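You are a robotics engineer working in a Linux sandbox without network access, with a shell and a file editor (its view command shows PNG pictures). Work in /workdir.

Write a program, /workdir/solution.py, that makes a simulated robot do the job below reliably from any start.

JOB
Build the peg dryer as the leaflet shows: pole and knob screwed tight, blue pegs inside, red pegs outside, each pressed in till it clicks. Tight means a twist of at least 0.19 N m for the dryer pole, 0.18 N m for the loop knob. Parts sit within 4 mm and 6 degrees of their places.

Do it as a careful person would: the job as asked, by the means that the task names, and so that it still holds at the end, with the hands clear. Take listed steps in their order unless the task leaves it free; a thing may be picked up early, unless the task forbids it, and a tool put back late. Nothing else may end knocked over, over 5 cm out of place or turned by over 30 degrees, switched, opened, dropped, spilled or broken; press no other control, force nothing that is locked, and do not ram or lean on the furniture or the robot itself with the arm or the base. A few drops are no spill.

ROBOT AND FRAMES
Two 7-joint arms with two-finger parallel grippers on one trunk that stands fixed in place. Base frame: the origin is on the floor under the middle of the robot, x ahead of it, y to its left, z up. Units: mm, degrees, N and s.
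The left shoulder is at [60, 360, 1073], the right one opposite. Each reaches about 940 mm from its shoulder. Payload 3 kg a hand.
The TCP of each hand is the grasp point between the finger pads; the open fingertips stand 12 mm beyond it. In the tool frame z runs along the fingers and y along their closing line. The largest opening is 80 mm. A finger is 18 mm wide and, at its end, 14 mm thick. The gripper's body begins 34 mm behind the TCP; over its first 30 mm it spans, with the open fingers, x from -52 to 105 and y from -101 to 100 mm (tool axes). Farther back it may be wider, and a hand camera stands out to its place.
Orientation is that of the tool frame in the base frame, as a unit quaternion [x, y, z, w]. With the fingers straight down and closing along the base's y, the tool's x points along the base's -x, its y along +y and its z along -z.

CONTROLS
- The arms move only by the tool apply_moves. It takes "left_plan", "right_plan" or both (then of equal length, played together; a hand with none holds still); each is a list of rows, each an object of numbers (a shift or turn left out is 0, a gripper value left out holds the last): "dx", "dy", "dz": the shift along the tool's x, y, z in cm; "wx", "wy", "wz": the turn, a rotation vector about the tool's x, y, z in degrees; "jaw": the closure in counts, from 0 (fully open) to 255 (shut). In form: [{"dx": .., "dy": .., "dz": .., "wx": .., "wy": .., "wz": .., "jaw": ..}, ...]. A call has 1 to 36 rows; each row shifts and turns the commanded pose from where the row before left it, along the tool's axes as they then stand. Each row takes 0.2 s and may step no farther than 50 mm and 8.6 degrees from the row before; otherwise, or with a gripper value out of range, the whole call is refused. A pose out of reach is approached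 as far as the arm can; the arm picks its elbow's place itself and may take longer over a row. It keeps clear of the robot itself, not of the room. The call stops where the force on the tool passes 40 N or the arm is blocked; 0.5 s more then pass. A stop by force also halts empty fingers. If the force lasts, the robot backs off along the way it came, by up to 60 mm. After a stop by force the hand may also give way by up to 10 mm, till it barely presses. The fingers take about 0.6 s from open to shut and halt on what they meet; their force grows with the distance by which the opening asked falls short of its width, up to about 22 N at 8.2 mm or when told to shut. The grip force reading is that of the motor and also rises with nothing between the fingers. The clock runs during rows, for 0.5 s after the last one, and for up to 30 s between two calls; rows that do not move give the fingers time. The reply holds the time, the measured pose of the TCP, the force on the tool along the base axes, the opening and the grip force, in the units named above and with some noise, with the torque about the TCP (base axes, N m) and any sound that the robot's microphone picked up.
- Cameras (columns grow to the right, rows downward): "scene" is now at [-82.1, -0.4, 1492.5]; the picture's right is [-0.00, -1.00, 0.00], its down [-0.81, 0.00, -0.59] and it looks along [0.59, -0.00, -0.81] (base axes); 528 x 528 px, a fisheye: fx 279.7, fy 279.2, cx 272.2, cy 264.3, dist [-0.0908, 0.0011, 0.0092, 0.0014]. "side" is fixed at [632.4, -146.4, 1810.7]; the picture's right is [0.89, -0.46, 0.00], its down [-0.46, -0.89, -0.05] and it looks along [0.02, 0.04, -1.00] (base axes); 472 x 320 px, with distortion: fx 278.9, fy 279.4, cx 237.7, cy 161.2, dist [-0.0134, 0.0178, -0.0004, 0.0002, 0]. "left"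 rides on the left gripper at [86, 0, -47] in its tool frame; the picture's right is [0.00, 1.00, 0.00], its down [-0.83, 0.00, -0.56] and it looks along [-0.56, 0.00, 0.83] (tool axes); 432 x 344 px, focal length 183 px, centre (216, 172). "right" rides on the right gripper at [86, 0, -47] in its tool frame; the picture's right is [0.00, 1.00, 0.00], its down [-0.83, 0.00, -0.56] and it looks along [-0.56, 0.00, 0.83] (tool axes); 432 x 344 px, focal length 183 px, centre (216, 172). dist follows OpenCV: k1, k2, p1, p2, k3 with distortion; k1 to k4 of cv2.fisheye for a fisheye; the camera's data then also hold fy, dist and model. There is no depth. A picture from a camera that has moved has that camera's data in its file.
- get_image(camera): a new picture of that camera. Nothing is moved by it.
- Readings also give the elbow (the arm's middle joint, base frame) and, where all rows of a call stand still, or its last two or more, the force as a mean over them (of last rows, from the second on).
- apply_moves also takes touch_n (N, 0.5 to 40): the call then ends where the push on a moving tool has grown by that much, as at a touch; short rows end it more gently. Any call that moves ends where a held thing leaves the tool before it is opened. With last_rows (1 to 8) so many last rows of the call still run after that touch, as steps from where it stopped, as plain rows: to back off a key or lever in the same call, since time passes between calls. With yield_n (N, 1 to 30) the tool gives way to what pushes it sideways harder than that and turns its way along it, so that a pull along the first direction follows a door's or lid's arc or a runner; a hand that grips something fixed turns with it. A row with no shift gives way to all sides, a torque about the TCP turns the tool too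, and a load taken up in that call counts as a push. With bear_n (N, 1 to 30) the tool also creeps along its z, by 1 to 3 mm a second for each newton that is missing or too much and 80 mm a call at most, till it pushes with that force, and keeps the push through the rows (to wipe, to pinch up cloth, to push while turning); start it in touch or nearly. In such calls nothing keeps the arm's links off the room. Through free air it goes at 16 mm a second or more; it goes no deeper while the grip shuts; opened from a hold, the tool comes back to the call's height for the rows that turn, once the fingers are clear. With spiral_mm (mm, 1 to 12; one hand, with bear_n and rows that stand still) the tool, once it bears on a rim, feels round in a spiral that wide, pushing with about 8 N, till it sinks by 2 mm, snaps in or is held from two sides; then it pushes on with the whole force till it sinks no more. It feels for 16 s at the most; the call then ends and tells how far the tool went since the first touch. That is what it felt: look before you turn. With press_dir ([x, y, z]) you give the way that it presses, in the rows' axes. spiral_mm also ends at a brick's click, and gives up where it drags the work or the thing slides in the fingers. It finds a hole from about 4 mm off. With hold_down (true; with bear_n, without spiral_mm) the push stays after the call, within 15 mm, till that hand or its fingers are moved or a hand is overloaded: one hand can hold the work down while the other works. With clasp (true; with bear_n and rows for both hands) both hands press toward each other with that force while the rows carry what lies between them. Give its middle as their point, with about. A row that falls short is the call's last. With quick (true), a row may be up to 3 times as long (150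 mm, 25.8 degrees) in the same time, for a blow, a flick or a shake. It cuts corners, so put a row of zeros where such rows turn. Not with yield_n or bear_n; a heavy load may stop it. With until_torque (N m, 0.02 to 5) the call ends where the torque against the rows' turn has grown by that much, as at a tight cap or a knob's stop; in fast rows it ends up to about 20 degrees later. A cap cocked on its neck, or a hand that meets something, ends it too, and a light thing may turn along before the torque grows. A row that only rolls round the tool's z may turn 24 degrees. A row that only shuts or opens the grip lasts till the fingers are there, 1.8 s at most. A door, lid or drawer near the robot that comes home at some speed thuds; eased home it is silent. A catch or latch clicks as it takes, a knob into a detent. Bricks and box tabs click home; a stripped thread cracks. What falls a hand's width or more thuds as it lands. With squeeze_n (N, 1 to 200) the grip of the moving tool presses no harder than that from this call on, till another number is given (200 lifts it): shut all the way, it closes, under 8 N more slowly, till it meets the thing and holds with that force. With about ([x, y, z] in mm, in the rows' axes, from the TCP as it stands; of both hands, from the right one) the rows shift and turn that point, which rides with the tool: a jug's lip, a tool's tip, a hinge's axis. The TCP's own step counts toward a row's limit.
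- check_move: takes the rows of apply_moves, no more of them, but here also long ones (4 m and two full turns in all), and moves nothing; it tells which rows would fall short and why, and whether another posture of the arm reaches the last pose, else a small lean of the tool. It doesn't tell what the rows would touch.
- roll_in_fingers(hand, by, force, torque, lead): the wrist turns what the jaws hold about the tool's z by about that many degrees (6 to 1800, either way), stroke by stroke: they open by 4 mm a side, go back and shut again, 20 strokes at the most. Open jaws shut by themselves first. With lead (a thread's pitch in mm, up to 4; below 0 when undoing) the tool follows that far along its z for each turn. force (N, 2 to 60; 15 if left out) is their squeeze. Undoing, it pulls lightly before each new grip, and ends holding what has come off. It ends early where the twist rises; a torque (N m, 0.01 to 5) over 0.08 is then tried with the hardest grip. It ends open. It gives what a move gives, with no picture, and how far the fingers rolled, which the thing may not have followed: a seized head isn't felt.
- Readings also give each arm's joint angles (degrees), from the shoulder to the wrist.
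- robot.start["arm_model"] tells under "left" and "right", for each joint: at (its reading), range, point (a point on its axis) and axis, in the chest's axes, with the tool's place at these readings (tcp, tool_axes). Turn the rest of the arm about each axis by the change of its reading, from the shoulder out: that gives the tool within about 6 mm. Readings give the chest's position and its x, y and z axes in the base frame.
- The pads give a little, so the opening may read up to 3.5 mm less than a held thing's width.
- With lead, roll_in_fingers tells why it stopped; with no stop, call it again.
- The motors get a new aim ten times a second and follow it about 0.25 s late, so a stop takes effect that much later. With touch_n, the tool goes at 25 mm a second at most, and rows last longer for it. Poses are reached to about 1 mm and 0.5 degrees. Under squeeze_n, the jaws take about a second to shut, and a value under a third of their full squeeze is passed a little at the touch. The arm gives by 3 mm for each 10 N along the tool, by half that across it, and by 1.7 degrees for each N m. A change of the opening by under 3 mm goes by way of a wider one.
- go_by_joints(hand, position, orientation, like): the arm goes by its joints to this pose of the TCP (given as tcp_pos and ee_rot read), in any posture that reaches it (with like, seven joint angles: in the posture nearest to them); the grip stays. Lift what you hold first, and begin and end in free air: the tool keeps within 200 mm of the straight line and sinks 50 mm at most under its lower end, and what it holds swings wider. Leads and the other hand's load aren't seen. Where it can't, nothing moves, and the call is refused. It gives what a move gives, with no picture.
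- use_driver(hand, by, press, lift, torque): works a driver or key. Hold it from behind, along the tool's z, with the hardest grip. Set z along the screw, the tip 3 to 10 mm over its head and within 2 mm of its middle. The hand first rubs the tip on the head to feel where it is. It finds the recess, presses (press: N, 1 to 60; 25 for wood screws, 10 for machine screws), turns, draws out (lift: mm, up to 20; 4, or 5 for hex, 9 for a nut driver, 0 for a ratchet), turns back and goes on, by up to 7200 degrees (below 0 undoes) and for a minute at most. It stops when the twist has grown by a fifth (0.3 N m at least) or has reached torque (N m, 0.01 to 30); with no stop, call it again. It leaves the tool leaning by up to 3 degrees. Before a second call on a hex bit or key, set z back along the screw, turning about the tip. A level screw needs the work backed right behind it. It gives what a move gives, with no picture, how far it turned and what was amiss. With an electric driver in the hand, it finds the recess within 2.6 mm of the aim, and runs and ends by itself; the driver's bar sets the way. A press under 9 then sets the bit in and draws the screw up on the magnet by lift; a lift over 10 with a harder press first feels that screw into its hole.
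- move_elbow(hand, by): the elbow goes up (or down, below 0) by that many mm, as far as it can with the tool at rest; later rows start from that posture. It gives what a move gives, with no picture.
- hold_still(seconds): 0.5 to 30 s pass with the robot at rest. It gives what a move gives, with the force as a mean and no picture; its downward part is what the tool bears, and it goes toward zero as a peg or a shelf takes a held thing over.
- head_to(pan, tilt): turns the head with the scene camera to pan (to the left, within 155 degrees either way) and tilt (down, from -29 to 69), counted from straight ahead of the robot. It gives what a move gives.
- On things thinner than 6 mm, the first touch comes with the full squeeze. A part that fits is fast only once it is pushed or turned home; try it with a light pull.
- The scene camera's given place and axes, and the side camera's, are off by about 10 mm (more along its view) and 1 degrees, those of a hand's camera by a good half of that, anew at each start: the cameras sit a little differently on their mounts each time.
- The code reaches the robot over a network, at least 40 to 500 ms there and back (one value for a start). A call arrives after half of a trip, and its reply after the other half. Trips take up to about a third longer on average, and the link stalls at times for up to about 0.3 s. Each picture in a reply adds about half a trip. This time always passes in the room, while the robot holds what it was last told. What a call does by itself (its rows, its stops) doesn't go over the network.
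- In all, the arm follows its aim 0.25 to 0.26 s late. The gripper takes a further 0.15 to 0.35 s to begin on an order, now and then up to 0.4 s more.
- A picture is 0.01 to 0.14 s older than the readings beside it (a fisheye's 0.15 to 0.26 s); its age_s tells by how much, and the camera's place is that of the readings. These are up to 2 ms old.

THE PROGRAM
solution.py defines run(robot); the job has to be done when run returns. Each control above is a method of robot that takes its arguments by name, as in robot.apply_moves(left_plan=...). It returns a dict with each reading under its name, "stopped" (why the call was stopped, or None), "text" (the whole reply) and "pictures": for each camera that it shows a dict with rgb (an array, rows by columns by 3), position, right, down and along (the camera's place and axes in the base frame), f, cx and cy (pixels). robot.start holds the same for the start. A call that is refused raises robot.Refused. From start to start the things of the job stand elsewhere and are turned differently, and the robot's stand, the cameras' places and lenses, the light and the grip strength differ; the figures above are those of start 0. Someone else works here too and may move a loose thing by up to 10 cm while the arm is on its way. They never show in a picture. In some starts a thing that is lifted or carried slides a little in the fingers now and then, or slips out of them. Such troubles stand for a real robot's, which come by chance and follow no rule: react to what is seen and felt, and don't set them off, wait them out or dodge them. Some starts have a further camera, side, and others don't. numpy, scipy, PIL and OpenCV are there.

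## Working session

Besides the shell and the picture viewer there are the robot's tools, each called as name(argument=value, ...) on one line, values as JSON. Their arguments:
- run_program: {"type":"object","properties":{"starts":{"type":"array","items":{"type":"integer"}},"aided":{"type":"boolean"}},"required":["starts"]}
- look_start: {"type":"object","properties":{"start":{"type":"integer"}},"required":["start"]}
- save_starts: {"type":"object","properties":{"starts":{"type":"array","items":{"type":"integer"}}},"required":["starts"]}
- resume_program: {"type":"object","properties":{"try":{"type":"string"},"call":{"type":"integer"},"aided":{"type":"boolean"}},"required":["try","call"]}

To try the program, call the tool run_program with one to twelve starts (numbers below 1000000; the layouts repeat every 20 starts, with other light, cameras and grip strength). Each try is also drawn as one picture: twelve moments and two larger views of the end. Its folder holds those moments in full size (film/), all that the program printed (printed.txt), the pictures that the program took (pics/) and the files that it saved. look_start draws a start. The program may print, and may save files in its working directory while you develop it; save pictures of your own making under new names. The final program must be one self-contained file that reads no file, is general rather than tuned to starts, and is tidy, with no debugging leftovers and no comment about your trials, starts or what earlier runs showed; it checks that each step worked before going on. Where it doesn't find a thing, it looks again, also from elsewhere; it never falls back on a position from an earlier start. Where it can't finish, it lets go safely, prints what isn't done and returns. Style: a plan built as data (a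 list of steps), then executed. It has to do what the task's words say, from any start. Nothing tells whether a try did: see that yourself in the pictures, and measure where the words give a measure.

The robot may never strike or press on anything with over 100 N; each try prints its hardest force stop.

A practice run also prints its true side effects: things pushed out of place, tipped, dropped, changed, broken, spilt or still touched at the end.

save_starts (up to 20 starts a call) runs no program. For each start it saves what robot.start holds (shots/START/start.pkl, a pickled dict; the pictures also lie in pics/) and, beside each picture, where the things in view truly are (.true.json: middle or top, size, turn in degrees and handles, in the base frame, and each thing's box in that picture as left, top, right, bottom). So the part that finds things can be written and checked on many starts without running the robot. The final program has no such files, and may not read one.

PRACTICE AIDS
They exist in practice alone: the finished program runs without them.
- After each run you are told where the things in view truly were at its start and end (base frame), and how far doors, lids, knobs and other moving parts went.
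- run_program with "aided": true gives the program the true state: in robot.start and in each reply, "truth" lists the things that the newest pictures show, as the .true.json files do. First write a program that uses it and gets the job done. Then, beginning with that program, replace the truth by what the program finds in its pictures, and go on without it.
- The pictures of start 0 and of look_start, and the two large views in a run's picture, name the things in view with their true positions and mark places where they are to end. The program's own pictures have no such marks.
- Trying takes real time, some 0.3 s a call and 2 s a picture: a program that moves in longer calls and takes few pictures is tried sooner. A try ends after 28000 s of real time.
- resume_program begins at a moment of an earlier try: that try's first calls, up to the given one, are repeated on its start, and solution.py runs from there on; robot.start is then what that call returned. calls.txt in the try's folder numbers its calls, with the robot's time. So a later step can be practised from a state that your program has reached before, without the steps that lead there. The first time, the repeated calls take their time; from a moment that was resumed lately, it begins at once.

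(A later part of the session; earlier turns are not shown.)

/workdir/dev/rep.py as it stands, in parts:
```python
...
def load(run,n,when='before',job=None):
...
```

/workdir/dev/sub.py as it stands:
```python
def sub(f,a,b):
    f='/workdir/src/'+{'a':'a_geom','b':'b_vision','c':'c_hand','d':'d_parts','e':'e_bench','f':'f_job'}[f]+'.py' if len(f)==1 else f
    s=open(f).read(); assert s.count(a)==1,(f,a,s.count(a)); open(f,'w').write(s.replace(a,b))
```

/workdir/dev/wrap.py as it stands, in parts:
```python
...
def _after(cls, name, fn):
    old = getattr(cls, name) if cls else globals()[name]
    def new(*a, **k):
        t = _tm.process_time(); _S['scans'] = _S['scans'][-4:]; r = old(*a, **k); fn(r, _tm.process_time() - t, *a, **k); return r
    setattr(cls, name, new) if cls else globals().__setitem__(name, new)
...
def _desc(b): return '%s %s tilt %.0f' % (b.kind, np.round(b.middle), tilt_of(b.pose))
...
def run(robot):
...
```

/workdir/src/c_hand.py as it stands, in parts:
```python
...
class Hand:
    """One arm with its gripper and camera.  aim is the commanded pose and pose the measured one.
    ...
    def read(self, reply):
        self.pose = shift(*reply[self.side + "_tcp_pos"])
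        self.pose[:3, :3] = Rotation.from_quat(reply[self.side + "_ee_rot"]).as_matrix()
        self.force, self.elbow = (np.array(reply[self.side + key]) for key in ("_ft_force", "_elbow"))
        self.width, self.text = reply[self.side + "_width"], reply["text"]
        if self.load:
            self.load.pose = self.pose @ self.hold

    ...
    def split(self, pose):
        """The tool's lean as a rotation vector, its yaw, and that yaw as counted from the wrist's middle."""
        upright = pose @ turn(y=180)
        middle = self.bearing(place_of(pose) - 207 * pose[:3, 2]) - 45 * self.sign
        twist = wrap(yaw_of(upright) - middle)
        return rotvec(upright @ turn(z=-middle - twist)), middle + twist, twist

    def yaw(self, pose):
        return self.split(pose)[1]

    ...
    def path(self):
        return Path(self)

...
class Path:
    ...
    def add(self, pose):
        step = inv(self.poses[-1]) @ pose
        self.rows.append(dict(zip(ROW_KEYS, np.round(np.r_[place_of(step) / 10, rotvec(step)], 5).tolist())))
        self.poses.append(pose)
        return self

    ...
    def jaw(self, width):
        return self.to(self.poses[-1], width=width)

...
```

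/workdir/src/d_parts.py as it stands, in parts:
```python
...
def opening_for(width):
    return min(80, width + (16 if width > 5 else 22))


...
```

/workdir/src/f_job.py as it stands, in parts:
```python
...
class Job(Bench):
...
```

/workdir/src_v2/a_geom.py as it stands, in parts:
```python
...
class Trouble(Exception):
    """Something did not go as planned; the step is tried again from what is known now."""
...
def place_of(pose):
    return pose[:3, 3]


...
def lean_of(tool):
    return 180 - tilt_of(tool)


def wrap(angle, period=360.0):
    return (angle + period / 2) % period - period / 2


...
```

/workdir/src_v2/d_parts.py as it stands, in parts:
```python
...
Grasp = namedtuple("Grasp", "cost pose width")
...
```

```bash
cd /workdir; for f in build.py wrap.py x_drop.py drop.py dry.py sub.py lg.sh rep.py; do echo "#### $f"; cat dev/$f; done; cat /tmp/d1.txt | tail -30
```

```text
#### build.py
"""build.py final | dev [stop=N] [resume=runs/NNN_startK:step] [extra=file]"""
import sys,glob,pickle,zlib,base64
src=''.join(open(f).read() for f in sorted(glob.glob('/workdir/src/[a-y]_*.py')))
o=dict(a.split('=') for a in sys.argv[2:])
if sys.argv[1]=='dev':
    res=''
    if 'resume' in o:
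        run,step=o['resume'].split(':'); d=pickle.load(open('%s/s%02d.pkl'%(run,int(step)),'rb'))
        st=pickle.load(open('/workdir/shots/0/start.pkl','rb')); st['pictures']={k:{'position':v['position']} for k,v in st['pictures'].items()}; d['start']=st
        res=base64.b64encode(zlib.compress(pickle.dumps(d))).decode(); print('resume at call',d['n'])
    src+='\n_STOP=%s\n_RESUME=%r\n'%(o.get('stop','None'),res)+open('/workdir/dev/wrap.py').read()
    if 'extra' in o: src+=open(o['extra']).read()
open('/workdir/solution.py','w').write(src); compile(src,'s','exec'); print(len(src.split('\n')),'lines')
#### wrap.py


# ======================= development wrapper (not part of the final program) =======================
import pickle as _pk, time as _tm, traceback as _tb, base64 as _b64, zlib as _zl
np.set_printoptions(precision=2, suppress=True, linewidth=220)
_S = dict(n=0, t=0.0, job=None, views=[], cpu=_tm.process_time(), truth=None)
def _show(T): return np.r_[place_of(T), rotvec(T)]
def _dump(b): return (b.kind, b.pose.copy(), None)
def _state(job):
    return dict(table=job.table, tables=dict(job.tables), loose=[_dump(b) for b in job.loose], homes=[_dump(b) for b in job.homes], spot=job.spot,
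                built={k: _dump(b) for k, b in job.built.items()}, tight=set(job.fast), side=job.hand.side if job.hand else None,
                hands={s: dict(mount=h.mount.copy(), offset=h.offset.copy(), aim=h.aim.copy(), pose=h.pose.copy(), width=h.width, hold=h.hold, gripped=h.gripped,
                               grasp=tuple(h.grasp) if h.grasp else None, load=_dump(h.load) if h.load else None) for s, h in job.hands.items()})
def _body(d): return Body(d[0], d[1])
def _restore(job, st):
    job.table, job.tables, job.fast, job.spot = st['table'], dict(st['tables']), set(st['tight']), st.get('spot', WORK_SPOT)
    job.loose = [_body(d) for d in st.get('homes', [])]; job.place_fixtures()
    job.loose = [_body(d) for d in st['loose']]; job.built = {k: _body(d) for k, d in st['built'].items()}
    for s, h in job.hands.items():
        d = st['hands'][s]
        for k in ('mount', 'offset', 'aim', 'pose', 'width', 'hold', 'gripped'): setattr(h, k, d[k])
        h.load = _body(d['load']) if d['load'] else None
        h.grasp = Grasp(*d['grasp']) if d.get('grasp') else Grasp(0, np.eye(4), h.width + 1)
    job.hand = job.hands[st['side']] if st['side'] else None
def _flush():
    for rec in _S['views']:
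        rec['after'] = _state(_S['job']); _pk.dump(rec, open('v%04d.pkl' % rec['n'], 'wb'))
    _S['views'] = []
def _swivel(r, side):
    h = _S['job'].hands[side]; T = shift(*r[side + '_tcp_pos']); T[:3, :3] = Rotation.from_quat(r[side + '_ee_rot']).as_matrix()
    a = h.wrist(T) - h.shoulder; a /= norm(a); e = np.array(r[side + '_elbow']) - h.shoulder; e -= a * (e @ a)
    return np.degrees(np.arcsin(e @ np.cross([0, 0, 1], a) / norm(e) / norm(a[:2])))
class _Robot:
    def __init__(s, r): s._r = r; s.start = r.start; s.Refused = r.Refused
    def __getattr__(s, name):
        def call(**k):
            _flush(); _S['n'] += 1
            r = getattr(s._r, name)(**k)
            _S['t'] = r.get('time', _S['t'])
            if name == 'get_image' and k['camera'] in ('left', 'right'):
                pic = dict(r['pictures'][k['camera']]); pic['rgb'] = cv2.imencode('.png', np.asarray(pic['rgb']))[1].tobytes()
                _S['views'].append(dict(n=_S['n'], side=k['camera'], pic=pic, truth=r.get('truth'), before=_state(_S['job']))); _S['truth'] = r.get('truth')
                print('  #%d look %s' % (_S['n'], k['camera']))
            elif name in ('apply_moves', 'move_elbow'):
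                side = k.get('hand') or ('left' if 'left_plan' in k else 'right')
                ex = [l[:160] for l in r['text'].split('\n') if not l.startswith(('time', 'left_', 'right_', 'chest', 'head pan', 'left joints', 'right joints', 'stops so far')) and 'as much as was asked' not in l and l.strip()]
                T = np.eye(4); T[:3, :3] = Rotation.from_quat(r[side + '_ee_rot']).as_matrix(); T = T @ turn(y=180)
                print('  #%d t%.0f %s%s%s' % (_S['n'], _S['t'], side[0].upper(), len(k[side + '_plan']) if side + '_plan' in k else 'ELBOW', ' TOUCH' if r['stopped'] else ''), r[side + '_tcp_pos'], 'yaw %.0f tilt %.1f' % (yaw_of(T), tilt_of(T)),
                      'F', r[side + '_ft_force'], 'T', r[side + '_torque'], 'w', r[side + '_width'], 'q7 %.0f' % r[side + '_joint angles'][6], 'sw %.0f' % _swivel(r, side), ('>> ' + ' | '.join(ex)) if ex else '')
            return r
        return call
_NAMES = {'foot': 'weighted foot', 'dish': 'drip dish', 'pole': 'dryer pole', 'hub': 'square hub', 'arm': 'dryer arm', 'disc': 'lock disc', 'knob': 'loop knob', 'blue peg': 'fork peg', 'red peg': 'fork peg'}
def _vs(b):
    c = [t for t in _S['truth'] or [] if t['name'] == _NAMES.get(b.kind)]
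    if not c: return ''
    t = min(c, key=lambda t: norm(b.middle - t['centre']))
    return '(est-true %s tilt %s)' % (np.round(b.middle - t['centre'], 1), t['tilt'])
def _yaws(): return 'YAWS ' + ' '.join('%s %s' % (t['name'].split()[-1], t.get('turn', t.get('yaw'))) for t in _S['truth'] or [] if t['name'].split()[-1] in ('foot', 'pole', 'knob', 'hub'))
def _after(cls, name, fn):
    old = getattr(cls, name) if cls else globals()[name]
    def new(*a, **k):
        t = _tm.process_time(); _S['scans'] = _S['scans'][-4:]; r = old(*a, **k); fn(r, _tm.process_time() - t, *a, **k); return r
    setattr(cls, name, new) if cls else globals().__setitem__(name, new)
_S['scans'] = []; _S['fits'] = []; _S['support'] = {}
def _fitlog(r, dt, *a, **k): _S['support'] = {b.kind[:4]: round(float(v), 2) for b, v in r.items()}; _S['fits'] = _S['fits'][-1:] + [round(float(list(r.values())[0]), 2)]
def _desc(b): return '%s %s tilt %.0f' % (b.kind, np.round(b.middle), tilt_of(b.pose))
_after(Freedom, 'scan', lambda r, dt, f, *a, **k: _S['scans'].append((round(float(r), 2), f.used.copy())))
_after(None, 'fit', _fitlog)
_after(None, 'search', lambda r, dt, v, kind, *a, **k: print('    search %s %.1fs' % (kind, dt), ['%.2f@%d,%d,%d' % (s, *b.middle) for s, b in r[:7]]))
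_after(None, 'polish', lambda r, dt, v, g, o, level: r[0] > 0.4 and print('    polish %.2f' % r[0], 'level' if level else 'free', _desc(r[1]), _vs(r[1])))
_after(Bench, 'identify', lambda r, dt, j, v, kind, near: print('    identify %.1fs missing %d' % (dt, j.missing(kind)), _desc(j.loose[-1]) if j.loose else ''))
_after(None, 'fit_mount', lambda r, dt, v, bodies, o: print('    mount %.1fs' % dt, _show(v[0].hand.mount), 'rise %.2f' % r, 'offset', v[0].hand.offset, len(v), _S['support'], *['\n       %s %s %s' % (b.kind, _show(b.pose)[[0, 1, 2, 5]], _vs(b)) for b in bodies]))
_after(Bench, 'locate', lambda r, dt, j, p, *a: print('    locate %s moved %.2f scores' % (p.kind, r), _S['scans'][-3][0], _S['scans'][-1][0], 'supports', _S['fits'], _show(p.pose)[[0, 1, 2, 5]], _vs(p)))
_after(Bench, 'check_load', lambda r, dt, j, v: print('    load', r, 'scores', _S['scans'][-3][0], _S['scans'][-1][0], 'supports', _S['fits'], _S['scans'][-1][1][[0, 2, 4]], 'SLID' if j.hand.gripped is j.hand.hold else '', 'hold-anchor', _show(j.hand.hold @ inv(j.hand.gripped)), _vs(v.load), '%.1fs' % dt))
_after(Bench, 'track_dryer', lambda r, dt, j, *a, **k: print('    dryer %.1fs table %.2f' % (dt, j.table), _S['support'], ' '.join('%s%s' % (n[0] + n[-1], np.round(np.r_[place_of(b.pose), yaw_of(b.pose), tilt_of(b.pose)], 1)[:2 if n in ('foot', 'dish', 'pole') else 5]) for n, b in j.built.items() if n in ('foot', 'pole', 'hub')), _vs(j.built.get('pole', j.built['foot'])), _yaws()))
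_after(Bench, 'height_in', lambda r, dt, j, seat, v: print('    seated', seat.name, r, 'score %.2f' % _S['scans'][-1][0], _S['scans'][-1][1], _vs(j.built[seat.name])))
_after(Job, 'lower', lambda r, dt, j, place: print('    lowered', j.hand.load.kind, 'off', place_of(j.hand.load.pose) - place_of(place.pose)))
_after(Clutter, 'route', lambda r, dt, c, *a: dt > 1 and print('    route %.1fs' % dt))
_after(Job, 'plan', lambda r, dt, j, part, seat: print('    plan %.1fs' % dt, _desc(part), r and '%s cost %.0f yaw %.0f lean %.0f' % (r[0].side, r[1].cost, r[0].yaw(part.pose @ r[1].pose), lean_of(part.pose @ r[1].pose))))
_after(Job, 'place_for_load', lambda r, dt, j, *a: r and r.settled is not None and print('    resting place %.1fs' % dt, _desc(j.hand.load.copy(r.pose)), 'lean %.0f' % lean_of(r.pose @ inv(j.hand.hold))))
_init = Job.__init__
def _newinit(j, robot): _init(j, robot); _S['job'] = j
Job.__init__ = _newinit
_attempt = attempt
def attempt(job, robot, step):
    i = next((i for i, s in enumerate(PLAN) if s is step), -1)
    _pk.dump(dict(state=_state(job), n=_S['n'], step=i), open('s%02d.pkl' % i, 'wb'))
    print('== STEP %d %s (call %d, t %.0f, cpu %.0f)' % (i, step.title, _S['n'], _S['t'], _tm.process_time() - _S['cpu']))
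    if i == _STOP: raise SystemExit
    return _attempt(job, robot, step)
_run = run
def run(robot):
    try:
        if _RESUME:
            d = _pk.loads(_zl.decompress(_b64.b64decode(_RESUME))); r = _Robot(robot)
            r.start = d['start']; job = Job(r); _restore(job, d['state']); _S['n'] = d['n']
            for step in PLAN[d['step']:]:
                if not attempt(job, r, step): print('FAILED'); break
        else: _run(_Robot(robot))
    except SystemExit: pass
    except Exception: print(_tb.format_exc())
    _flush(); print('== END t %.0f cpu %.0f' % (_S['t'], _tm.process_time() - _S['cpu']))
#### x_drop.py

def _drops(job, names, fractions):
    for name, fraction in zip(names, fractions):
        try:
            seat = SEATS[name]; grip = GRIPS[seat.kind]; hand = job.hand
            part = job.next_part(seat.kind)
            job.pick(part, job.plan_grasp(part, seat), grip.opening, grip.lift)
            cost, spin = job.best_spin(seat, hand.hold, hand.split(hand.aim)[1])
            goal = shift(z=seat.entry + 28) @ job.seat_pose(seat) @ spin @ inv(hand.hold)
            way = job.clutter(hand.width).route(goal)
            poses = [hand.aim]
            for g in way: poses += hand.between(poses[-1], g, 40)
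            rows = [dict(zip(ROW_KEYS, np.r_[place_of(s) / 10, rotvec(s)].tolist())) for s in [inv(a) @ b for a, b in zip(poses, poses[1:])]]
            k = max(0, int(fraction * len(rows)) - 2); rows[k]['jaw'] = jaw_for(hand.width + 14)
            print('DROP', name, 'row', k, 'of', len(rows), place_of(poses[k + 2]))
            hand.load = None
            hand.play(rows, goal)
            job.hand.robot.hold_still(seconds=3)
            job.overview([(540, 170, 300, 0), (540, 340, 280, 0)])
        except Trouble as t: print('trouble', t)
    job.overview([(620, 90, 330, 25), (620, 400, 260, -25), (600, -20, 330, 0), (680, 250, 280, 0)])
    job.finish()
    job.hand.robot.get_image(camera='scene')
    raise SystemExit
#### drop.py
"""recoverability of dropped parts: drop.py kind count [seed] [v]"""
exec(open('/workdir/dev/dry.py').read())
word,count=sys.argv[1],int(sys.argv[2]); seed0=int(sys.argv[3]) if len(sys.argv)>3 else 0
steps_=[(i,s) for i,s in enumerate(PLAN) if s.action is Job.install and word in SEATS[s.details['name']].kind]
snap={}
def state(n):
    if n not in snap:
        j=DJob(n); snap[n]={}
        for i,s in enumerate(PLAN):
            if i>steps_[-1][0]: break
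            snap[n][i]=(([b.copy() for b in j.loose],{k:b.copy() for k,b in j.built.items()},set(j.fast),j.spot,{k:h.aim for k,h in j.hands.items()},j.hand and j.hand.side))
            assert go(j,[(i,s)])
    return snap[n]
WEIGHTS={'peg':[.4,.55,.05],'arm':[0,.55,0,.17,.17,.11],'hub':[.8,.2],'knob':[.5,.4,.03,.04,.03],'pole':[.5,.5]}
res=[]
for seed in range(seed0,seed0+count):
    rng=np.random.default_rng(seed); n=[3,5,6][seed%3]
    VERB=False; i,step=steps_[rng.integers(len(steps_))]; lo,bu,fa,spot,aims,side=state(n)[i]
    j=DJob(n); j.loose=[b.copy() for b in lo]; j.built={k:b.copy() for k,b in bu.items()}; j.fast=set(fa); j.spot=spot; j.hand=j.hands[side]
    for k,h in j.hands.items(): h.aim=h.pose=aims[k]
    seat=SEATS[step.details['name']]; goal=j.seat_pose(seat); goal=moved(goal,SHAPES[seat.kind].middle[None])[0]
    part=min((p for p in j.loose if p.kind==seat.kind),key=lambda p:norm(p.middle-goal)); j.loose.remove(part)
    rests=KINDS[part.kind].rests; f=np.clip(rng.uniform(0,1.3),0,1); ri=rng.choice(len(rests),p=WEIGHTS.get(word,[1]))
    for tries in range(3000):
        xy=part.middle[:2]*(1-f)+goal[:2]*f+rng.normal(size=2)*(20+tries/10)
        b=part.copy(shift(*xy,j.table)@turn(z=rng.uniform(0,360))@grounded(part.kind,rests[ri].turned)@turn(z=rng.uniform(0,360)*(SHAPES[part.kind].period==0)))
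        ok=False
        for lev in (0,17.3,20,62.3):
            c=b.copy(shift(z=lev)@b.pose)
            if c.clearance(j.bodies)>0 and (lev==0 or min(o.distance(np.r_[c.middle[:2],j.table+lev-2][None])[0] for o in j.bodies)<0): ok=True; break
        if ok and xy[0]>585: break
    j.loose.append(c); VERB=len(sys.argv)>4; t=time.time(); desc='seed %d step %d rest %d at %s lev %d r %.0f yaw %.0f'%(seed,i,ri,np.round(c.middle[:2]),lev,norm(c.middle[:2]-spot),np.degrees(np.arctan2(*(c.pose[1::-1,2] if part.kind!='arm' else c.pose[1::-1,0]))))
    rest=[(k,s) for k,s in steps_ if k>=i and SEATS[s.details['name']].kind==part.kind]
    ok=True
    for ks in rest:
        if c in j.loose and ok: ok=go(j,[ks])
    dt=time.time()-t
    if VERB or not ok or j.carries or dt>15: print('OK  ' if ok else 'FAIL',desc,'moves',j.moves,'carries',j.carries,'cpu %.0f'%dt,flush=True)
    res.append(ok)
print(word,sum(res),'of',len(res))
#### dry.py
"""kinematic dry run with perfect perception"""
exec(open('/workdir/dev/off.py').read())
import json,copy
_st=pickle.load(open('/workdir/shots/0/start.pkl','rb'))
def layout(n):
    d=pickle.load(open('/workdir/runs/018_start2/s02.pkl','rb'))['state']['loose']
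    T=json.load(open('/workdir/shots/%d/pics/000_scene.true.json'%n)); T=T if isinstance(T,list) else T['things']
    f=[t for t in T if t['name']=='weighted foot'][0]
    M=shift(*f['centre'][:2])@turn(z=wrap(f['yaw']+90.3,90))@shift(-742.3,25.1,0)
    return [Body(k,M@p) for k,p,_ in d]
class R:
    start=_st
    class Refused(Exception): pass
VERB=False
def say(*a):
    if VERB: print('     ',*a)
class DHand(Hand):
    clock=0
    def play(s,rows,poses,**o):
        for r in rows:
            assert norm([r['dx'],r['dy'],r['dz']])<=5 and (norm([r['wx'],r['wy'],r['wz']])<=8.6 or (abs(r['wx'])+abs(r['wy'])<1e-3 and abs(r['wz'])<=24)),r
            if 'jaw' in r: s.width=max(80*(1-r['jaw']/255), s.grasp.width-1 if s.load else 0)
        m=min(s.slack(p) for p in poses)
        if m<-4:
            p=min(poses,key=s.slack); f=s.wrist(p)-s.shoulder; import traceback; print('   !! slack %.0f'%m,np.round(place_of(p)),'stretch %.0f twist %.0f wrist %.0f'%(norm(f),s.twist(p),angle_between(f,p[:3,2])),[x.name for x in traceback.extract_stack()[-6:-3]])
        DHand.clock+=0.2*len(rows)+0.9
        s.aim=s.pose=poses[-1]
        if s.load: s.load.pose=s.pose@s.hold
        return False
    def look(s): DHand.clock+=1; return None
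    def raise_elbow(s): pass
    def holds(s,w): return True
    def heard_click(s): return True
class DJob(Job):
    def __init__(s,n):
        Job.__init__(s,R); s.hands={k:DHand(R,k) for k in s.hands}; s.loose=layout(n); s.table=748.6; s.place_fixtures(); s.costs=[]; s.moves=s.carries=0
    def survey(s,kinds,marks):
        next(s.outlooks()); t=np.mean([p.middle+[0,0,p.shape.height/2] for p in s.loose if p.kind in marks],0)
        v=s.look_round(t,FOR_THE_CAMERA); say('survey views',len(v))
    def locate(s,*a): return 0
    def check_load(s,v): return True
    def track_dryer(s,*a,**k): pass
    def height_in(s,*a): return 0
    def lower(s,place):
        s.hand.path().to(place.pose@inv(s.hand.hold),pace=3).run(); s.last=place
        if place.settled is not None: s.moves+=1; say('set down',s.hand.side,s.hand.load.kind,np.round(s.hand.load.middle),'tilt %.0f -> %.0f lean %.0f'%(tilt_of(place.pose),tilt_of(place.settled),lean_of(s.hand.aim)))
        else: say('seat: lean %.0f twist %.0f slack %.0f cost %.0f'%(lean_of(s.hand.aim),s.hand.twist(s.hand.aim),s.hand.slack(s.hand.aim),s.clutter().cost([s.hand.aim],opening_for(s.hand.grasp.width))))
    def inspect(s,kind,p):
        v=s.look_round(p,CLOSE_UP); s.loose.append(Body(kind,s.last.settled)); say('close-ups',len(v))
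    def start_thread(s,seat):
        a=min(265,s.hand.twist(s.hand.aim)+145); say('first turn %.0f'%a); s.hand.path().swing(s.hand.load.middle,a,7.5,seat.pitch).run()
    def pick(s,part,grasp):
        t=part.pose@grasp.approach; say("pick",s.hand.side,part.kind,np.round(part.middle),'tilt %.0f lean %.0f twist %.0f slack %.0f cost %.0f+%.0f lift %d'%(tilt_of(part.pose),lean_of(t),s.hand.twist(t),s.hand.slack(t),grasp.cost,s.taking(s.clutter(without=part),part,grasp),s.lift_for(part)))
        Job.pick(s,part,grasp)
    def tighten(s,name,grip):
        t=s.close_in(name,grip); T=s.axis(name)@t; say('tighten twist %.0f slack %.0f gap %.0f'%(s.hand.twist(T),s.hand.slack(T),s.clutter().arm_gap(T)))
        s.hand.path().swing(place_of(T),grip.sweep,2.5).run(); s.fast.add(name); s.let_go(grip.width)
    def carry_dryer(s,spot): s.carries+=1; say('carry dryer to',spot); Job.carry_dryer(s,spot)
    def take_stock(s,kind): raise AssertionError
_wind=Route.winding
def _w(s,m):
    t=time.time(); r=_wind(s,m); say('winding',r and len(r),'%.1fs'%(time.time()-t)); return r
Route.winding=_w
def go(j,steps):
    for i,st in steps:
        t=time.time(); c=DHand.clock
        try:
            j.user=j.hands[st.hand]; j.centre_dryer(); j.take_over(j.hands[st.hand]); getattr(j,st.action.__name__)(**st.details)
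        except Trouble as e:
            import traceback; print('   TROUBLE',i,st.title,e,[x.name for x in traceback.extract_tb(e.__traceback__)][-4:]); return False
        if VERB: print(i,st.title,'cpu %.1f clock %.0f'%(time.time()-t,DHand.clock-c))
    return True
if __name__=='__main__' and sys.argv[0].endswith('dry.py'):
    VERB=len(sys.argv)==2
    for n in map(int,sys.argv[1:]):
        j=DJob(n); DHand.clock=0; t=time.time(); ok=go(j,enumerate(PLAN)); print('layout',n,ok,'set-downs',j.moves,'clock %.0f cpu %.0f'%(DHand.clock,time.time()-t),flush=True)
#### sub.py
def sub(f,a,b):
    f='/workdir/src/'+{'a':'a_geom','b':'b_vision','c':'c_hand','d':'d_parts','e':'e_bench','f':'f_job'}[f]+'.py' if len(f)==1 else f
    s=open(f).read(); assert s.count(a)==1,(f,a,s.count(a)); open(f,'w').write(s.replace(a,b))
#### lg.sh
#!/bin/bash
# lg.sh run from to [cols]
awk -v a="== STEP $2 " -v b="== STEP $(( ${3:-$2} + 1 )) " 'index($0,a)==1{p=1} index($0,b)==1{p=0} p' /workdir/runs/$1/printed.txt | sed -e 's/ tilt / /; s/\[//g; s/\]//g; s/,//g; s/  */ /g' | cut -c1-${4:-200}
#### rep.py
"""offline: rebuild job and view from a run's vNNNN.pkl"""
exec(open('/workdir/dev/off.py').read())
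_w=open('/workdir/dev/wrap.py').read()
exec(_w[_w.index('def _body'):_w.index('def _flush')])
_st=pickle.load(open('/workdir/shots/0/start.pkl','rb'))
class Fake:
    start=_st
    class Refused(Exception): pass
    def get_image(s,camera): return {'pictures':{camera:s.pic}}
def rd(run): return glob.glob('/workdir/runs/'+run)[0] if '/' not in run else run
def load(run,n,when='before',job=None):
    rec=pickle.load(open('%s/v%04d.pkl'%(rd(run),n),'rb'))
    pic=dict(rec['pic']); pic['rgb']=cv2.imdecode(np.frombuffer(pic['rgb'],np.uint8),1)
    r=Fake(); r.pic=pic; j=Job(r); _restore(j,rec['before']); h=j.hands[rec['side']]; v=h.look()
    if when=='after':
        _restore(j,rec['after'])
        if h.load and v.load: v.load.pose=v.tool@h.hold
    if job: v.hand=job.hands[rec['side']]
    v.raw=pic['rgb']; v.name='%s:%d'%(run[:11],n); v.truth=rec['truth']
    return j,v
def looks(run): return sorted(int(f[-8:-4]) for f in glob.glob(rd(run)+'/v*.pkl'))
def draw(run,ns,out='/tmp/o.png',cols=2,S=2,when='after',half=None,centre=None,bare=False):
    ims=[]
    for n in ns:
        j,v=load(run,n,when); bodies=[] if bare else [b for b in j.bodies if b.shape.colour]+v.riders[2:]
        ims.append(overlay(v,bodies,j.bodies,S=S,half=half,centre=centre))
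    sheet(ims,out,cols)
if __name__=='__main__' and len(sys.argv)>2 and sys.argv[0].endswith('rep.py'):
    o=dict(a.split('=') for a in sys.argv[2:] if '=' in a)
    draw(sys.argv[1],[int(a) for a in sys.argv[2:] if '=' not in a],**{k:(v if k in('out','when') else eval(v)) for k,v in o.items()})
OK   seed 1 step 11 rest 1 at [593.  36.] lev 0 r 94 yaw -158 moves 1 carries 1 cpu 6
OK   seed 3 step 13 rest 4 at [785. 125.] lev 0 r 199 yaw 156 moves 3 carries 0 cpu 15
OK   seed 5 step 12 rest 1 at [702.  57.] lev 0 r 97 yaw 138 moves 1 carries 1 cpu 6
OK   seed 7 step 13 rest 4 at [ 609. -104.] lev 0 r 90 yaw -46 moves 2 carries 2 cpu 12
OK   seed 8 step 12 rest 1 at [712.  54.] lev 0 r 99 yaw 172 moves 1 carries 1 cpu 6
OK   seed 9 step 11 rest 3 at [709. 143.] lev 0 r 180 yaw 157 moves 4 carries 0 cpu 31
OK   seed 11 step 10 rest 3 at [712.  44.] lev 0 r 90 yaw -26 moves 3 carries 2 cpu 8
OK   seed 12 step 12 rest 1 at [729.  53.] lev 0 r 108 yaw -26 moves 1 carries 1 cpu 5
OK   seed 13 step 13 rest 4 at [ 627. -105.] lev 0 r 82 yaw -5 moves 2 carries 2 cpu 6
OK   seed 15 step 13 rest 1 at [ 642. -124.] lev 0 r 96 yaw -9 moves 0 carries 1 cpu 2
OK   seed 18 step 13 rest 1 at [ 641. -120.] lev 0 r 92 yaw 4 moves 0 carries 1 cpu 2
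OK   seed 20 step 13 rest 1 at [707.  59.] lev 0 r 101 yaw 2 moves 0 carries 1 cpu 2
OK   seed 21 step 11 rest 3 at [666.  53.] lev 0 r 83 yaw -7 moves 3 carries 2 cpu 7
OK   seed 22 step 13 rest 1 at [794. 189.] lev 0 r 257 yaw -4 moves 1 carries 2 cpu 3
OK   seed 28 step 12 rest 4 at [686.  60.] lev 0 r 94 yaw -5 moves 3 carries 2 cpu 7
OK   seed 29 step 13 rest 1 at [722.  40.] lev 0 r 94 yaw 116 moves 1 carries 2 cpu 3
OK   seed 32 step 13 rest 1 at [763.  25.] lev 0 r 117 yaw 112 moves 1 carries 2 cpu 3
   TROUBLE 13 put arm 4 in no arm is to be seen where it can be gripped ['go', 'install', 'fetch']
FAIL seed 33 step 13 rest 5 at [737.  54.] lev 0 r 114 yaw 149 moves 0 carries 1 cpu 21
```

```bash
cd /workdir; cat > /tmp/p.py <<'EOF'
exec(open('/workdir/dev/sub.py').read())
w='/workdir/dev/wrap.py'
sub(w,"""_after(Clutter, 'route', lambda r, dt, c, *a: dt > 1 and print('    route %.1fs' % dt))""",
"""_after(Route, 'plain', lambda r, dt, c, m: (dt > 1.5 or not r) and print('    route plain %d %.1fs' % (m, dt), r and len(r)))
_after(Route, 'winding', lambda r, dt, c, m: print('    route winding %.1fs' % dt, r and len(r)))
_after(Job, 'carry_dryer', lambda r, dt, j, spot: print('    carried dryer to', spot, j.built['foot'].middle))""")
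sub(w,"""lambda r, dt, j, part, seat: print('    plan %.1fs' % dt, _desc(part), r and '%s cost %.0f yaw %.0f lean %.0f' % (r[0].side, r[1].cost, r[0].yaw(part.pose @ r[1].pose), lean_of(part.pose @ r[1].pose))))""",
"""lambda r, dt, j, parts, seat: print('    plan %.1fs' % dt, r and '%s %s cost %.0f width %.0f yaw %.0f lean %.0f' % (_desc(r[1]), r[0].side, r[2].cost, r[2].width, r[0].yaw(r[1].pose @ r[2].pose), lean_of(r[1].pose @ r[2].pose))))""")
sub(w,"""h.grasp = Grasp(*d['grasp']) if d.get('grasp') else Grasp(0, np.eye(4), h.width + 1)""",
"""g = d.get('grasp') or (0, np.eye(4), h.width + 1); h.grasp = Grasp(*g) if len(g) == 5 else Grasp(g[0], g[1], g[1], g[2], opening_for(g[2]))""")
sub(w,"""    job.hand = job.hands[st['side']] if st['side'] else None
""","""    job.hand = job.user = job.hands[st['side']] if st['side'] else None
""")
EOF
python3 /tmp/p.py
cat > dev/x_drop.py <<'EOF'

# ---- injected drops: _DROPS maps a word of the kind to the chance that its first carry ends in a drop
_D = dict(rng=None, at=None, done=set())
_bring = Job.bring
def _newbring(job, seat):
    if _D['rng'] is None: _D['rng'] = np.random.default_rng(int(abs(job.hand.offset.sum()) * 1e6) % 100000)
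    if seat.name not in _D['done']:
        _D['done'].add(seat.name)
        if _D['rng'].random() < _DROPS.get(seat.kind.split()[-1], 0): _D['at'] = _D['rng'].random()
    return _bring(job, seat)
Job.bring = _newbring
_play = Hand.play
def _newplay(hand, rows, poses, **o):
    if _D['at'] is None or not hand.load: return _play(hand, rows, poses, **o)
    k = max(0, int(_D['at'] * (len(rows) - 2)) - 2); _D['at'] = None
    rows, poses = [dict(r) for r in rows[:k + 3]], poses[:k + 4]
    rows[k]['jaw'] = int(255 * (1 - min(80, hand.width + 12) / 80))
    print('!!!! INJECTED DROP', hand.load.kind, 'row', k, 'at', place_of(poses[-2]))
    hand.load = None
    _play(hand, rows, poses)
    hand.path().jaw(0).run()
    raise Trouble('the part slipped out of the fingers')
Hand.play = _newplay
_attempt2 = attempt
def attempt(job, robot, step):
    ok = _attempt2(job, robot, step)
    if not ok and 'peg' in step.title:
        print('!!!! STEP FAILED, going on'); job.hand.load = None
        return True
    return ok
EOF
cat dev/off.py; (echo "_DROPS = dict(foot=0, dish=0, pole=0, hub=0.5, arm=0.3, disc=0.5, knob=0.5, peg=0.5)"; cat dev/x_drop.py) > /tmp/x.py; python3 dev/build.py dev extra=/tmp/x.py; python3 dev/dry.py 3 5
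```

```text
"""offline helpers"""
import sys,pickle,time,glob
src=''.join(open(f).read() for f in sorted(glob.glob('/workdir/src/[a-y]_*.py')))
exec(compile(src,'src','exec'))
np.set_printoptions(precision=2,suppress=True,linewidth=200)
class Dummy:
    def __init__(s): s.mount=np.eye(4)
def oldview(path,hand,side):
    d=pickle.load(open(path,'rb')); st=d['state']
    T=np.eye(4); u,_,vt=np.linalg.svd(np.array([d['right'],d['down'],d['along']]).T); T[:3,:3]=u@vt; T[:3,3]=d['position']
    tool=np.eye(4); tool[:3,:3]=Rotation.from_quat(st[side+'_ee_rot']).as_matrix(); tool[:3,3]=st[side+'_tcp_pos']
    v=View(hand,d,T,[Body('gripper',tool,gripper_shape(st[side+'_width']))]); v.raw=d['rgb']; v.truth=d['truth']; v.name=path.split('/')[-1]; v.tool=tool; v.width=st[side+'_width']
    return v
def overlay(v,bodies,others=(),S=4,half=60,centre=None,reach=1.5):
    ss=[s for s in (v.sight(b,list(others)+list(bodies),reach) for b in bodies) if s]
    raw=getattr(v,'raw',None); raw=v.rgb.astype(np.uint8) if raw is None else raw
    if half is None: im=raw; o=np.zeros(2)
    else:
        uv=np.vstack([v.project(moved(s.body.pose,s.points)) for s in ss]) if ss else np.array([[216,172.]])
        c=np.round((uv.max(0)+uv.min(0))/2 if centre is None else centre)
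        im=cv2.getRectSubPix(raw,(2*half+1,2*half+1),(float(c[0]),float(c[1]))); o=c-half
    im=cv2.resize(im,None,fx=S,fy=S,interpolation=cv2.INTER_CUBIC)
    for s in ss:
        uv=v.project(moved(s.body.pose,s.points)); e=misses(s)
        for q,m,w in zip((uv-o+.5)*S-.5,e,s.weights):
            cv2.circle(im,(int(round(q[0]*16)),int(round(q[1]*16))),int(16*(1.0 if S>2.5 else .6)),(0,255,0) if w>.1 and abs(m)<.5 else (255,255,0) if w>.1 else (255,0,255),-1,cv2.LINE_AA,4)
    im=np.ascontiguousarray(im[::-1,::-1]); cv2.putText(im,getattr(v,'name',''),(5,15),0,.5,(255,255,0),1)
    return im
def sheet(ims,out,cols=3):
    ims=list(ims)
    while len(ims)%cols: ims.append(ims[0]*0)
    cv2.imwrite(out,np.vstack([np.hstack(ims[i:i+cols]) for i in range(0,len(ims),cols)])[...,::-1])
def show(T): return np.r_[place_of(T),rotvec(T)]
def ring_stats(views,body,others=(),reach=1.5):
    """mean radial residual (mm) per ring/flank of a round body"""
    acc={}
    for v in views:
        s=v.sight(body,others,reach)
        if not s: continue
        P=s.points; r=np.hypot(P[:,0],P[:,1]); e=misses(s); W=moved(body.pose,P)
        er=(P*[1,1,0]/r[:,None])@body.pose[:3,:3].T
        dr=((v.project(W+er*.1)-v.project(W))*s.normals).sum(1)*10; dz=((v.project(W+body.pose[:3,2]*.1)-v.project(W))*s.normals).sum(1)*10
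        zs={z for so in body.shape.solids if hasattr(so,'z') for z in so.z}
        for p,rr,a,b,c,w in zip(P,r,dr,dz,e,s.weights):
            acc.setdefault((round(rr,1),round(p[2],1) if round(p[2],3) in zs else -1),[]).append((a,b,c,w))
    for k in sorted(acc):
        A=np.array(acc[k]); w=A[:,3].copy()
        if w.sum()<4: continue
        x=np.zeros(2)
        for _ in range(5):
            ww=w/(1+((A[:,2]+A[:,:2]@x)/.4)**2); x=-np.linalg.solve((A[:,:2].T*ww)@A[:,:2]+np.eye(2)*.05,(A[:,:2].T*ww)@A[:,2])
        print('  r %5.1f z %5.1f n %4d w %.2f  dr %5.2f dz %5.2f  mad %.2f'%(*k,len(A),w.mean(),*x,np.median(np.abs(A[:,2]+A[:,:2]@x)[w>.1])))
2034 lines
layout 3 True set-downs 1 clock 921 cpu 16
layout 5 True set-downs 1 clock 921 cpu 17
```

run_program(starts=[8,9], aided=true)

```text
start 8: the program ran to its end; ended at 1195 s after 364 calls; force stops 0; side effects: dryer arm is still touched; picture: runs/021_start8/film.png
truly, at the start (base frame, mm): weighted foot middle [750.0, -16.0, 767.0], turned -89.0 degrees; drip dish middle [815.0, -240.0, 758.0], turned -89.0 degrees; square hub middle [616.0, 145.0, 760.0], turned -89.0 degrees; lock disc middle [614.0, 240.0, 753.0], turned -89.0 degrees; dryer arm middle [700.0, 263.0, 766.0], turned -89.0 degrees; dryer arm middle [752.0, 264.0, 766.0], turned -89.0 degrees; dryer arm middle [804.0, 265.0, 766.0], turned -89.0 degrees; dryer arm middle [856.0, 266.0, 766.0], turned -89.0 degrees; dryer pole middle [829.0, -390.0, 855.0], turned -89.0 degrees; loop knob middle [612.0, 330.0, 770.0], turned -89.0 degrees; fork peg middle [620.0, -352.0, 790.0], turned -89.0 degrees; fork peg middle [665.0, -351.0, 790.0], turned -89.0 degrees; fork peg middle [618.0, -262.0, 790.0],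 turned -89.0 degrees; fork peg middle [662.0, -216.0, 790.0], turned -89.0 degrees; fork peg middle [619.0, -307.0, 790.0], turned -89.0 degrees; fork peg middle [664.0, -306.0, 790.0], turned -89.0 degrees
truly, at the end (base frame, mm): weighted foot middle [662.0, -31.0, 767.0], turned -89.0 degrees; drip dish middle [662.0, -31.0, 772.0], turned -101.0 degrees; square hub middle [663.0, -30.0, 922.0], turned -120.0 degrees; lock disc middle [614.0, 240.0, 753.0], turned -89.0 degrees; dryer arm middle [446.0, 401.0, 1032.0], turned -180.0 degrees; dryer arm middle [726.0, -66.0, 928.0], turned -30.0 degrees; dryer arm middle [599.0, 6.0, 928.0], turned 150.0 degrees; dryer arm middle [699.0, 33.0, 928.0], turned 60.0 degrees; dryer pole middle [662.0, -31.0, 870.0], turned -23.0 degrees; loop knob middle [611.0, 330.0, 770.0], turned -89.0 degrees; fork peg middle [620.0, -352.0, 790.0], turned -89.0 degrees; fork peg middle [665.0, -351.0, 790.0], turned -89.0 degrees; fork peg middle [618.0, -262.0, 790.0], turned -89.0 degrees; fork peg middle [662.0, -216.0, 790.0], turned -89.0 degrees; fork peg middle [619.0, -307.0, 790.0], turned -89.0 degrees; fork peg middle [664.0, -306.0, 790.0], turned -89.0 degrees
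#353 look left
  #354 t1164 L16 [682.2, -30.1, 1027.3] yaw -178 tilt 0.3 F [-0.8, 0.3, -0.2] T [-0.03, -0.03, 0.0] w 20.8 q7 -134 sw 26 
  #355 look left
    dryer 1.0s table 748.24 {'foot': 0.93, 'dish': 0.86, 'pole': 0.81, 'hub': 0.9, 'arm': 0.97} ft[662.1 -30.6] pe[662.2 -30.8] hb[662.2 -30.2 911.  -29.8   0.4] (est-true [ 0.3  0.2 -1.1] tilt 0) YAWS foot -89.0 hub -120.0 pole -23.0 knob -89.0
    dryer 1.1s table 748.20 {'foot': 0.92, 'dish': 0.87, 'pole': 0.79, 'hub': 0.9, 'arm': 0.97} ft[662.2 -30.6] pe[662.2 -30.8] hb[662.2 -30.2 911.  -29.8   0.3] (est-true [ 0.3  0.2 -1.1] tilt 0) YAWS foot -89.0 hub -120.0 pole -23.0 knob -89.0
    resting place 0.1s arm [693. 466. 819.] tilt 90 lean 61
  #356 t1173 L23 [691.9, 467.6, 878.7] yaw -91 tilt 60.7 F [0.9, 0.8, -0.3] T [-0.03, -0.02, -0.01] w 20.8 q7 -127 sw 24 
  #357 look left
    load True scores 0.76 0.79 supports [0.84, 0.85] [-0.02  0.32  1.1 ]  hold-anchor [ 0.18  0.23  0.08  0.08  0.78 -0.41] (est-true [0.2 0.7 0.2] tilt 89) 0.5s
  #358 t1178 L16 [694.1, 468.6, 831.3] yaw -91 tilt 60.7 F [0.3, 0.7, -0.1] T [-0.02, 0.01, -0.01] w 20.8 q7 -129 sw 25 
put arm 4 in: the arm met nothing at its place
  #359 t1180 L4 [694.4, 469.3, 841.0] yaw -91 tilt 60.7 F [0.2, -0.8, -1.0] T [-0.04, 0.02, 0.02] w 20.8 q7 -128 sw 24 
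    resting place 0.1s arm [693. 466. 819.] tilt 90 lean 61
  #360 t1182 LELBOW [693.9, 468.4, 840.7] yaw -91 tilt 60.9 F [0.5, -0.8, -0.4] T [0.01, 0.02, -0.03] w 20.8 q7 -136 sw 8 >> left hand out of reach, approached as far as the arm can: row 1
  #361 t1184 L4 [693.8, 469.4, 878.6] yaw -91 tilt 60.7 F [-0.8, -0.5, 0.7] T [0.02, -0.02, 0.01] w 20.8 q7 -134 sw 7 
  #362 look left
    load True scores 0.77 0.78 supports [0.83, 0.83] [0.02 0.36 1.06]  hold-anchor [ 0.23  0.21  0.1   0.11  0.74 -0.35] (est-true [-0.1  0.7  0.9] tilt 89) 0.5s
  #363 t1189 L16 [693.2, 469.2, 831.1] yaw -90 tilt 60.8 F [-0.5, 0.9, 0.6] T [-0.01, 0.05, 0.02] w 20.8 q7 -136 sw 8 
  #364 t1194 L21 [470.3, 401.6, 1049.5] yaw 0 tilt 0.3 F [0.9, -1.4, -0.6] T [0.01, 0.03, 0.02] w 20.8 q7 -11 sw -6 
Not done: put arm 4 in; lay the disc on; start the knob on its thread; screw the knob down; tighten the knob; measure the arms; press in the blue peg on arm 1; press in the blue peg on arm 2; press in the blue peg on arm 3; press in the blue peg on arm 4; press in the red peg on arm 1; press in the red peg on arm 2; press in the red peg on arm 3; press in the red peg on arm 4; take the hands away
== END t 1194 cpu 710

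start 9: the program ran to its end; ended at 924 s after 319 calls; force stops 0; side effects: none; picture: runs/021_start9/film.png
truly, at the start (base frame, mm): weighted foot middle [759.0, -17.0, 767.0], turned -89.0 degrees; drip dish middle [825.0, -241.0, 758.0], turned -89.0 degrees; square hub middle [625.0, 144.0, 760.0], turned -89.0 degrees; lock disc middle [623.0, 239.0, 753.0], turned -89.0 degrees; dryer arm middle [709.0, 262.0, 766.0], turned -89.0 degrees; dryer arm middle [761.0, 263.0, 766.0], turned -89.0 degrees; dryer arm middle [813.0, 264.0, 766.0], turned -89.0 degrees; dryer arm middle [865.0, 266.0, 766.0], turned -89.0 degrees; dryer pole middle [839.0, -390.0, 855.0], turned -89.0 degrees; loop knob middle [620.0, 329.0, 770.0], turned -89.0 degrees; fork peg middle [631.0, -353.0, 790.0], turned -89.0 degrees; fork peg middle [676.0, -352.0, 790.0], turned -89.0 degrees; fork peg middle [628.0, -263.0, 790.0], turned -89.0 degrees; fork peg middle [672.0, -217.0, 790.0], turned -89.0 degrees; fork peg middle [629.0, -308.0, 790.0], turned -89.0 degrees; fork peg middle [674.0, -307.0, 790.0], turned -89.0 degrees
truly, at the end (base frame, mm): weighted foot middle [657.0, -30.0, 767.0], turned -93.0 degrees; drip dish middle [658.0, -29.0, 772.0], turned -92.0 degrees; square hub middle [658.0, -30.0, 922.0], turned -117.0 degrees; lock disc middle [623.0, 239.0, 753.0], turned -89.0 degrees; dryer arm middle [723.0, -63.0, 928.0], turned -27.0 degrees; dryer arm middle [611.0, 59.0, 754.0], turned -180.0 degrees; dryer arm middle [593.0, 4.0, 928.0], turned 153.0 degrees; dryer arm middle [700.0, 465.0, 801.0], turned -120.0 degrees; dryer pole middle [657.0, -30.0, 870.0], turned -57.0 degrees; loop knob middle [621.0, 329.0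, 770.0], turned -89.0 degrees; fork peg middle [631.0, -353.0, 790.0], turned -89.0 degrees; fork peg middle [676.0, -352.0, 790.0], turned -89.0 degrees; fork peg middle [628.0, -263.0, 790.0], turned -89.0 degrees; fork peg middle [672.0, -217.0, 790.0], turned -89.0 degrees; fork peg middle [630.0, -308.0, 790.0], turned -89.0 degrees; fork peg middle [675.0, -307.0, 790.0], turned -89.0 degrees
, 0.02, -0.03] w 27.5 q7 -157 sw 24 
  #311 t894 L23 [700.0, 461.0, 895.1] yaw 74 tilt 0.2 F [0.2, 0.3, -0.2] T [-0.01, 0.04, -0.01] w 79.8 q7 58 sw -9 
  #312 look left
  #313 t898 L11 [688.7, 463.7, 894.6] yaw 9 tilt 4.8 F [0.3, -0.1, -0.1] T [0.01, 0.0, 0.0] w 79.8 q7 -2 sw -3 
  #314 look left
  #315 t901 L12 [685.9, 486.2, 890.5] yaw -56 tilt 15.2 F [-0.5, -0.3, -1.0] T [-0.03, 0.01, -0.04] w 79.8 q7 -80 sw 6 
  #316 look left
  #317 t905 L14 [703.3, 468.1, 894.4] yaw -136 tilt 0.3 F [-0.4, -0.2, 0.6] T [0.02, -0.01, 0.03] w 79.8 q7 -136 sw 13 
  #318 look left
    search arm 10.1s ['0.56@684,452,809', '0.56@699,465,809', '0.54@691,449,809', '0.54@691,448,809', '0.54@691,448,809', '0.54@691,448,809', '0.54@691,451,809']
    polish 0.60 level arm [700. 465. 810.] tilt 90 (est-true [-0.1  0.1  9. ] tilt 90)
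    polish 0.74 free arm [700. 465. 801.] tilt 90 (est-true [-0.1  0.1  0.1] tilt 90)
    polish 0.58 level arm [692. 450. 810.] tilt 90 (est-true [ -8.4 -14.7   8.6] tilt 90)
    polish 0.59 free arm [692. 450. 807.] tilt 90 (est-true [ -8.  -14.7   6.1] tilt 90)
    polish 0.57 level arm [692. 450. 810.] tilt 90 (est-true [ -8.  -14.8   8.7] tilt 90)
    polish 0.61 free arm [692. 450. 805.] tilt 90 (est-true [ -8.  -14.7   3.9] tilt 90)
    polish 0.57 level arm [692. 450. 810.] tilt 90 (est-true [ -8.  -14.8   8.7] tilt 90)
    polish 0.61 free arm [692. 450. 805.] tilt 90 (est-true [ -8.  -14.7   3.9] tilt 90)
    polish 0.57 level arm [692. 450. 810.] tilt 90 (est-true [ -8.  -14.8   8.7] tilt 90)
    polish 0.61 free arm [692. 450. 805.] tilt 90 (est-true [ -8.  -14.7   3.9] tilt 90)
    polish 0.59 level arm [691. 450. 810.] tilt 90 (est-true [ -8.6 -14.7   8.8] tilt 90)
    polish 0.61 free arm [692. 450. 807.] tilt 90 (est-true [ -8.5 -14.7   5.5] tilt 90)
    polish 0.70 free arm [700. 465. 801.] tilt 90 (est-true [ 0.  -0.2  0.1] tilt 90)
    identify 13.9s missing 0 arm [700. 465. 801.] tilt 90
  #319 t924 L19 [470.2, 399.5, 1048.9] yaw 0 tilt 0.1 F [-0.1, -0.3, -0.7] T [-0.01, 0.0, -0.02] w 79.8 q7 -12 sw -8 
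Not done: put arm 3 in; put arm 4 in; lay the disc on; start the knob on its thread; screw the knob down; tighten the knob; measure the arms; press in the blue peg on arm 1; press in the blue peg on arm 2; press in the blue peg on arm 3; press in the blue peg on arm 4; press in the red peg on arm 1; press in the red peg on arm 2; press in the red peg on arm 3; press in the red peg on arm 4; take the hands away
== END t 924 cpu 400
```

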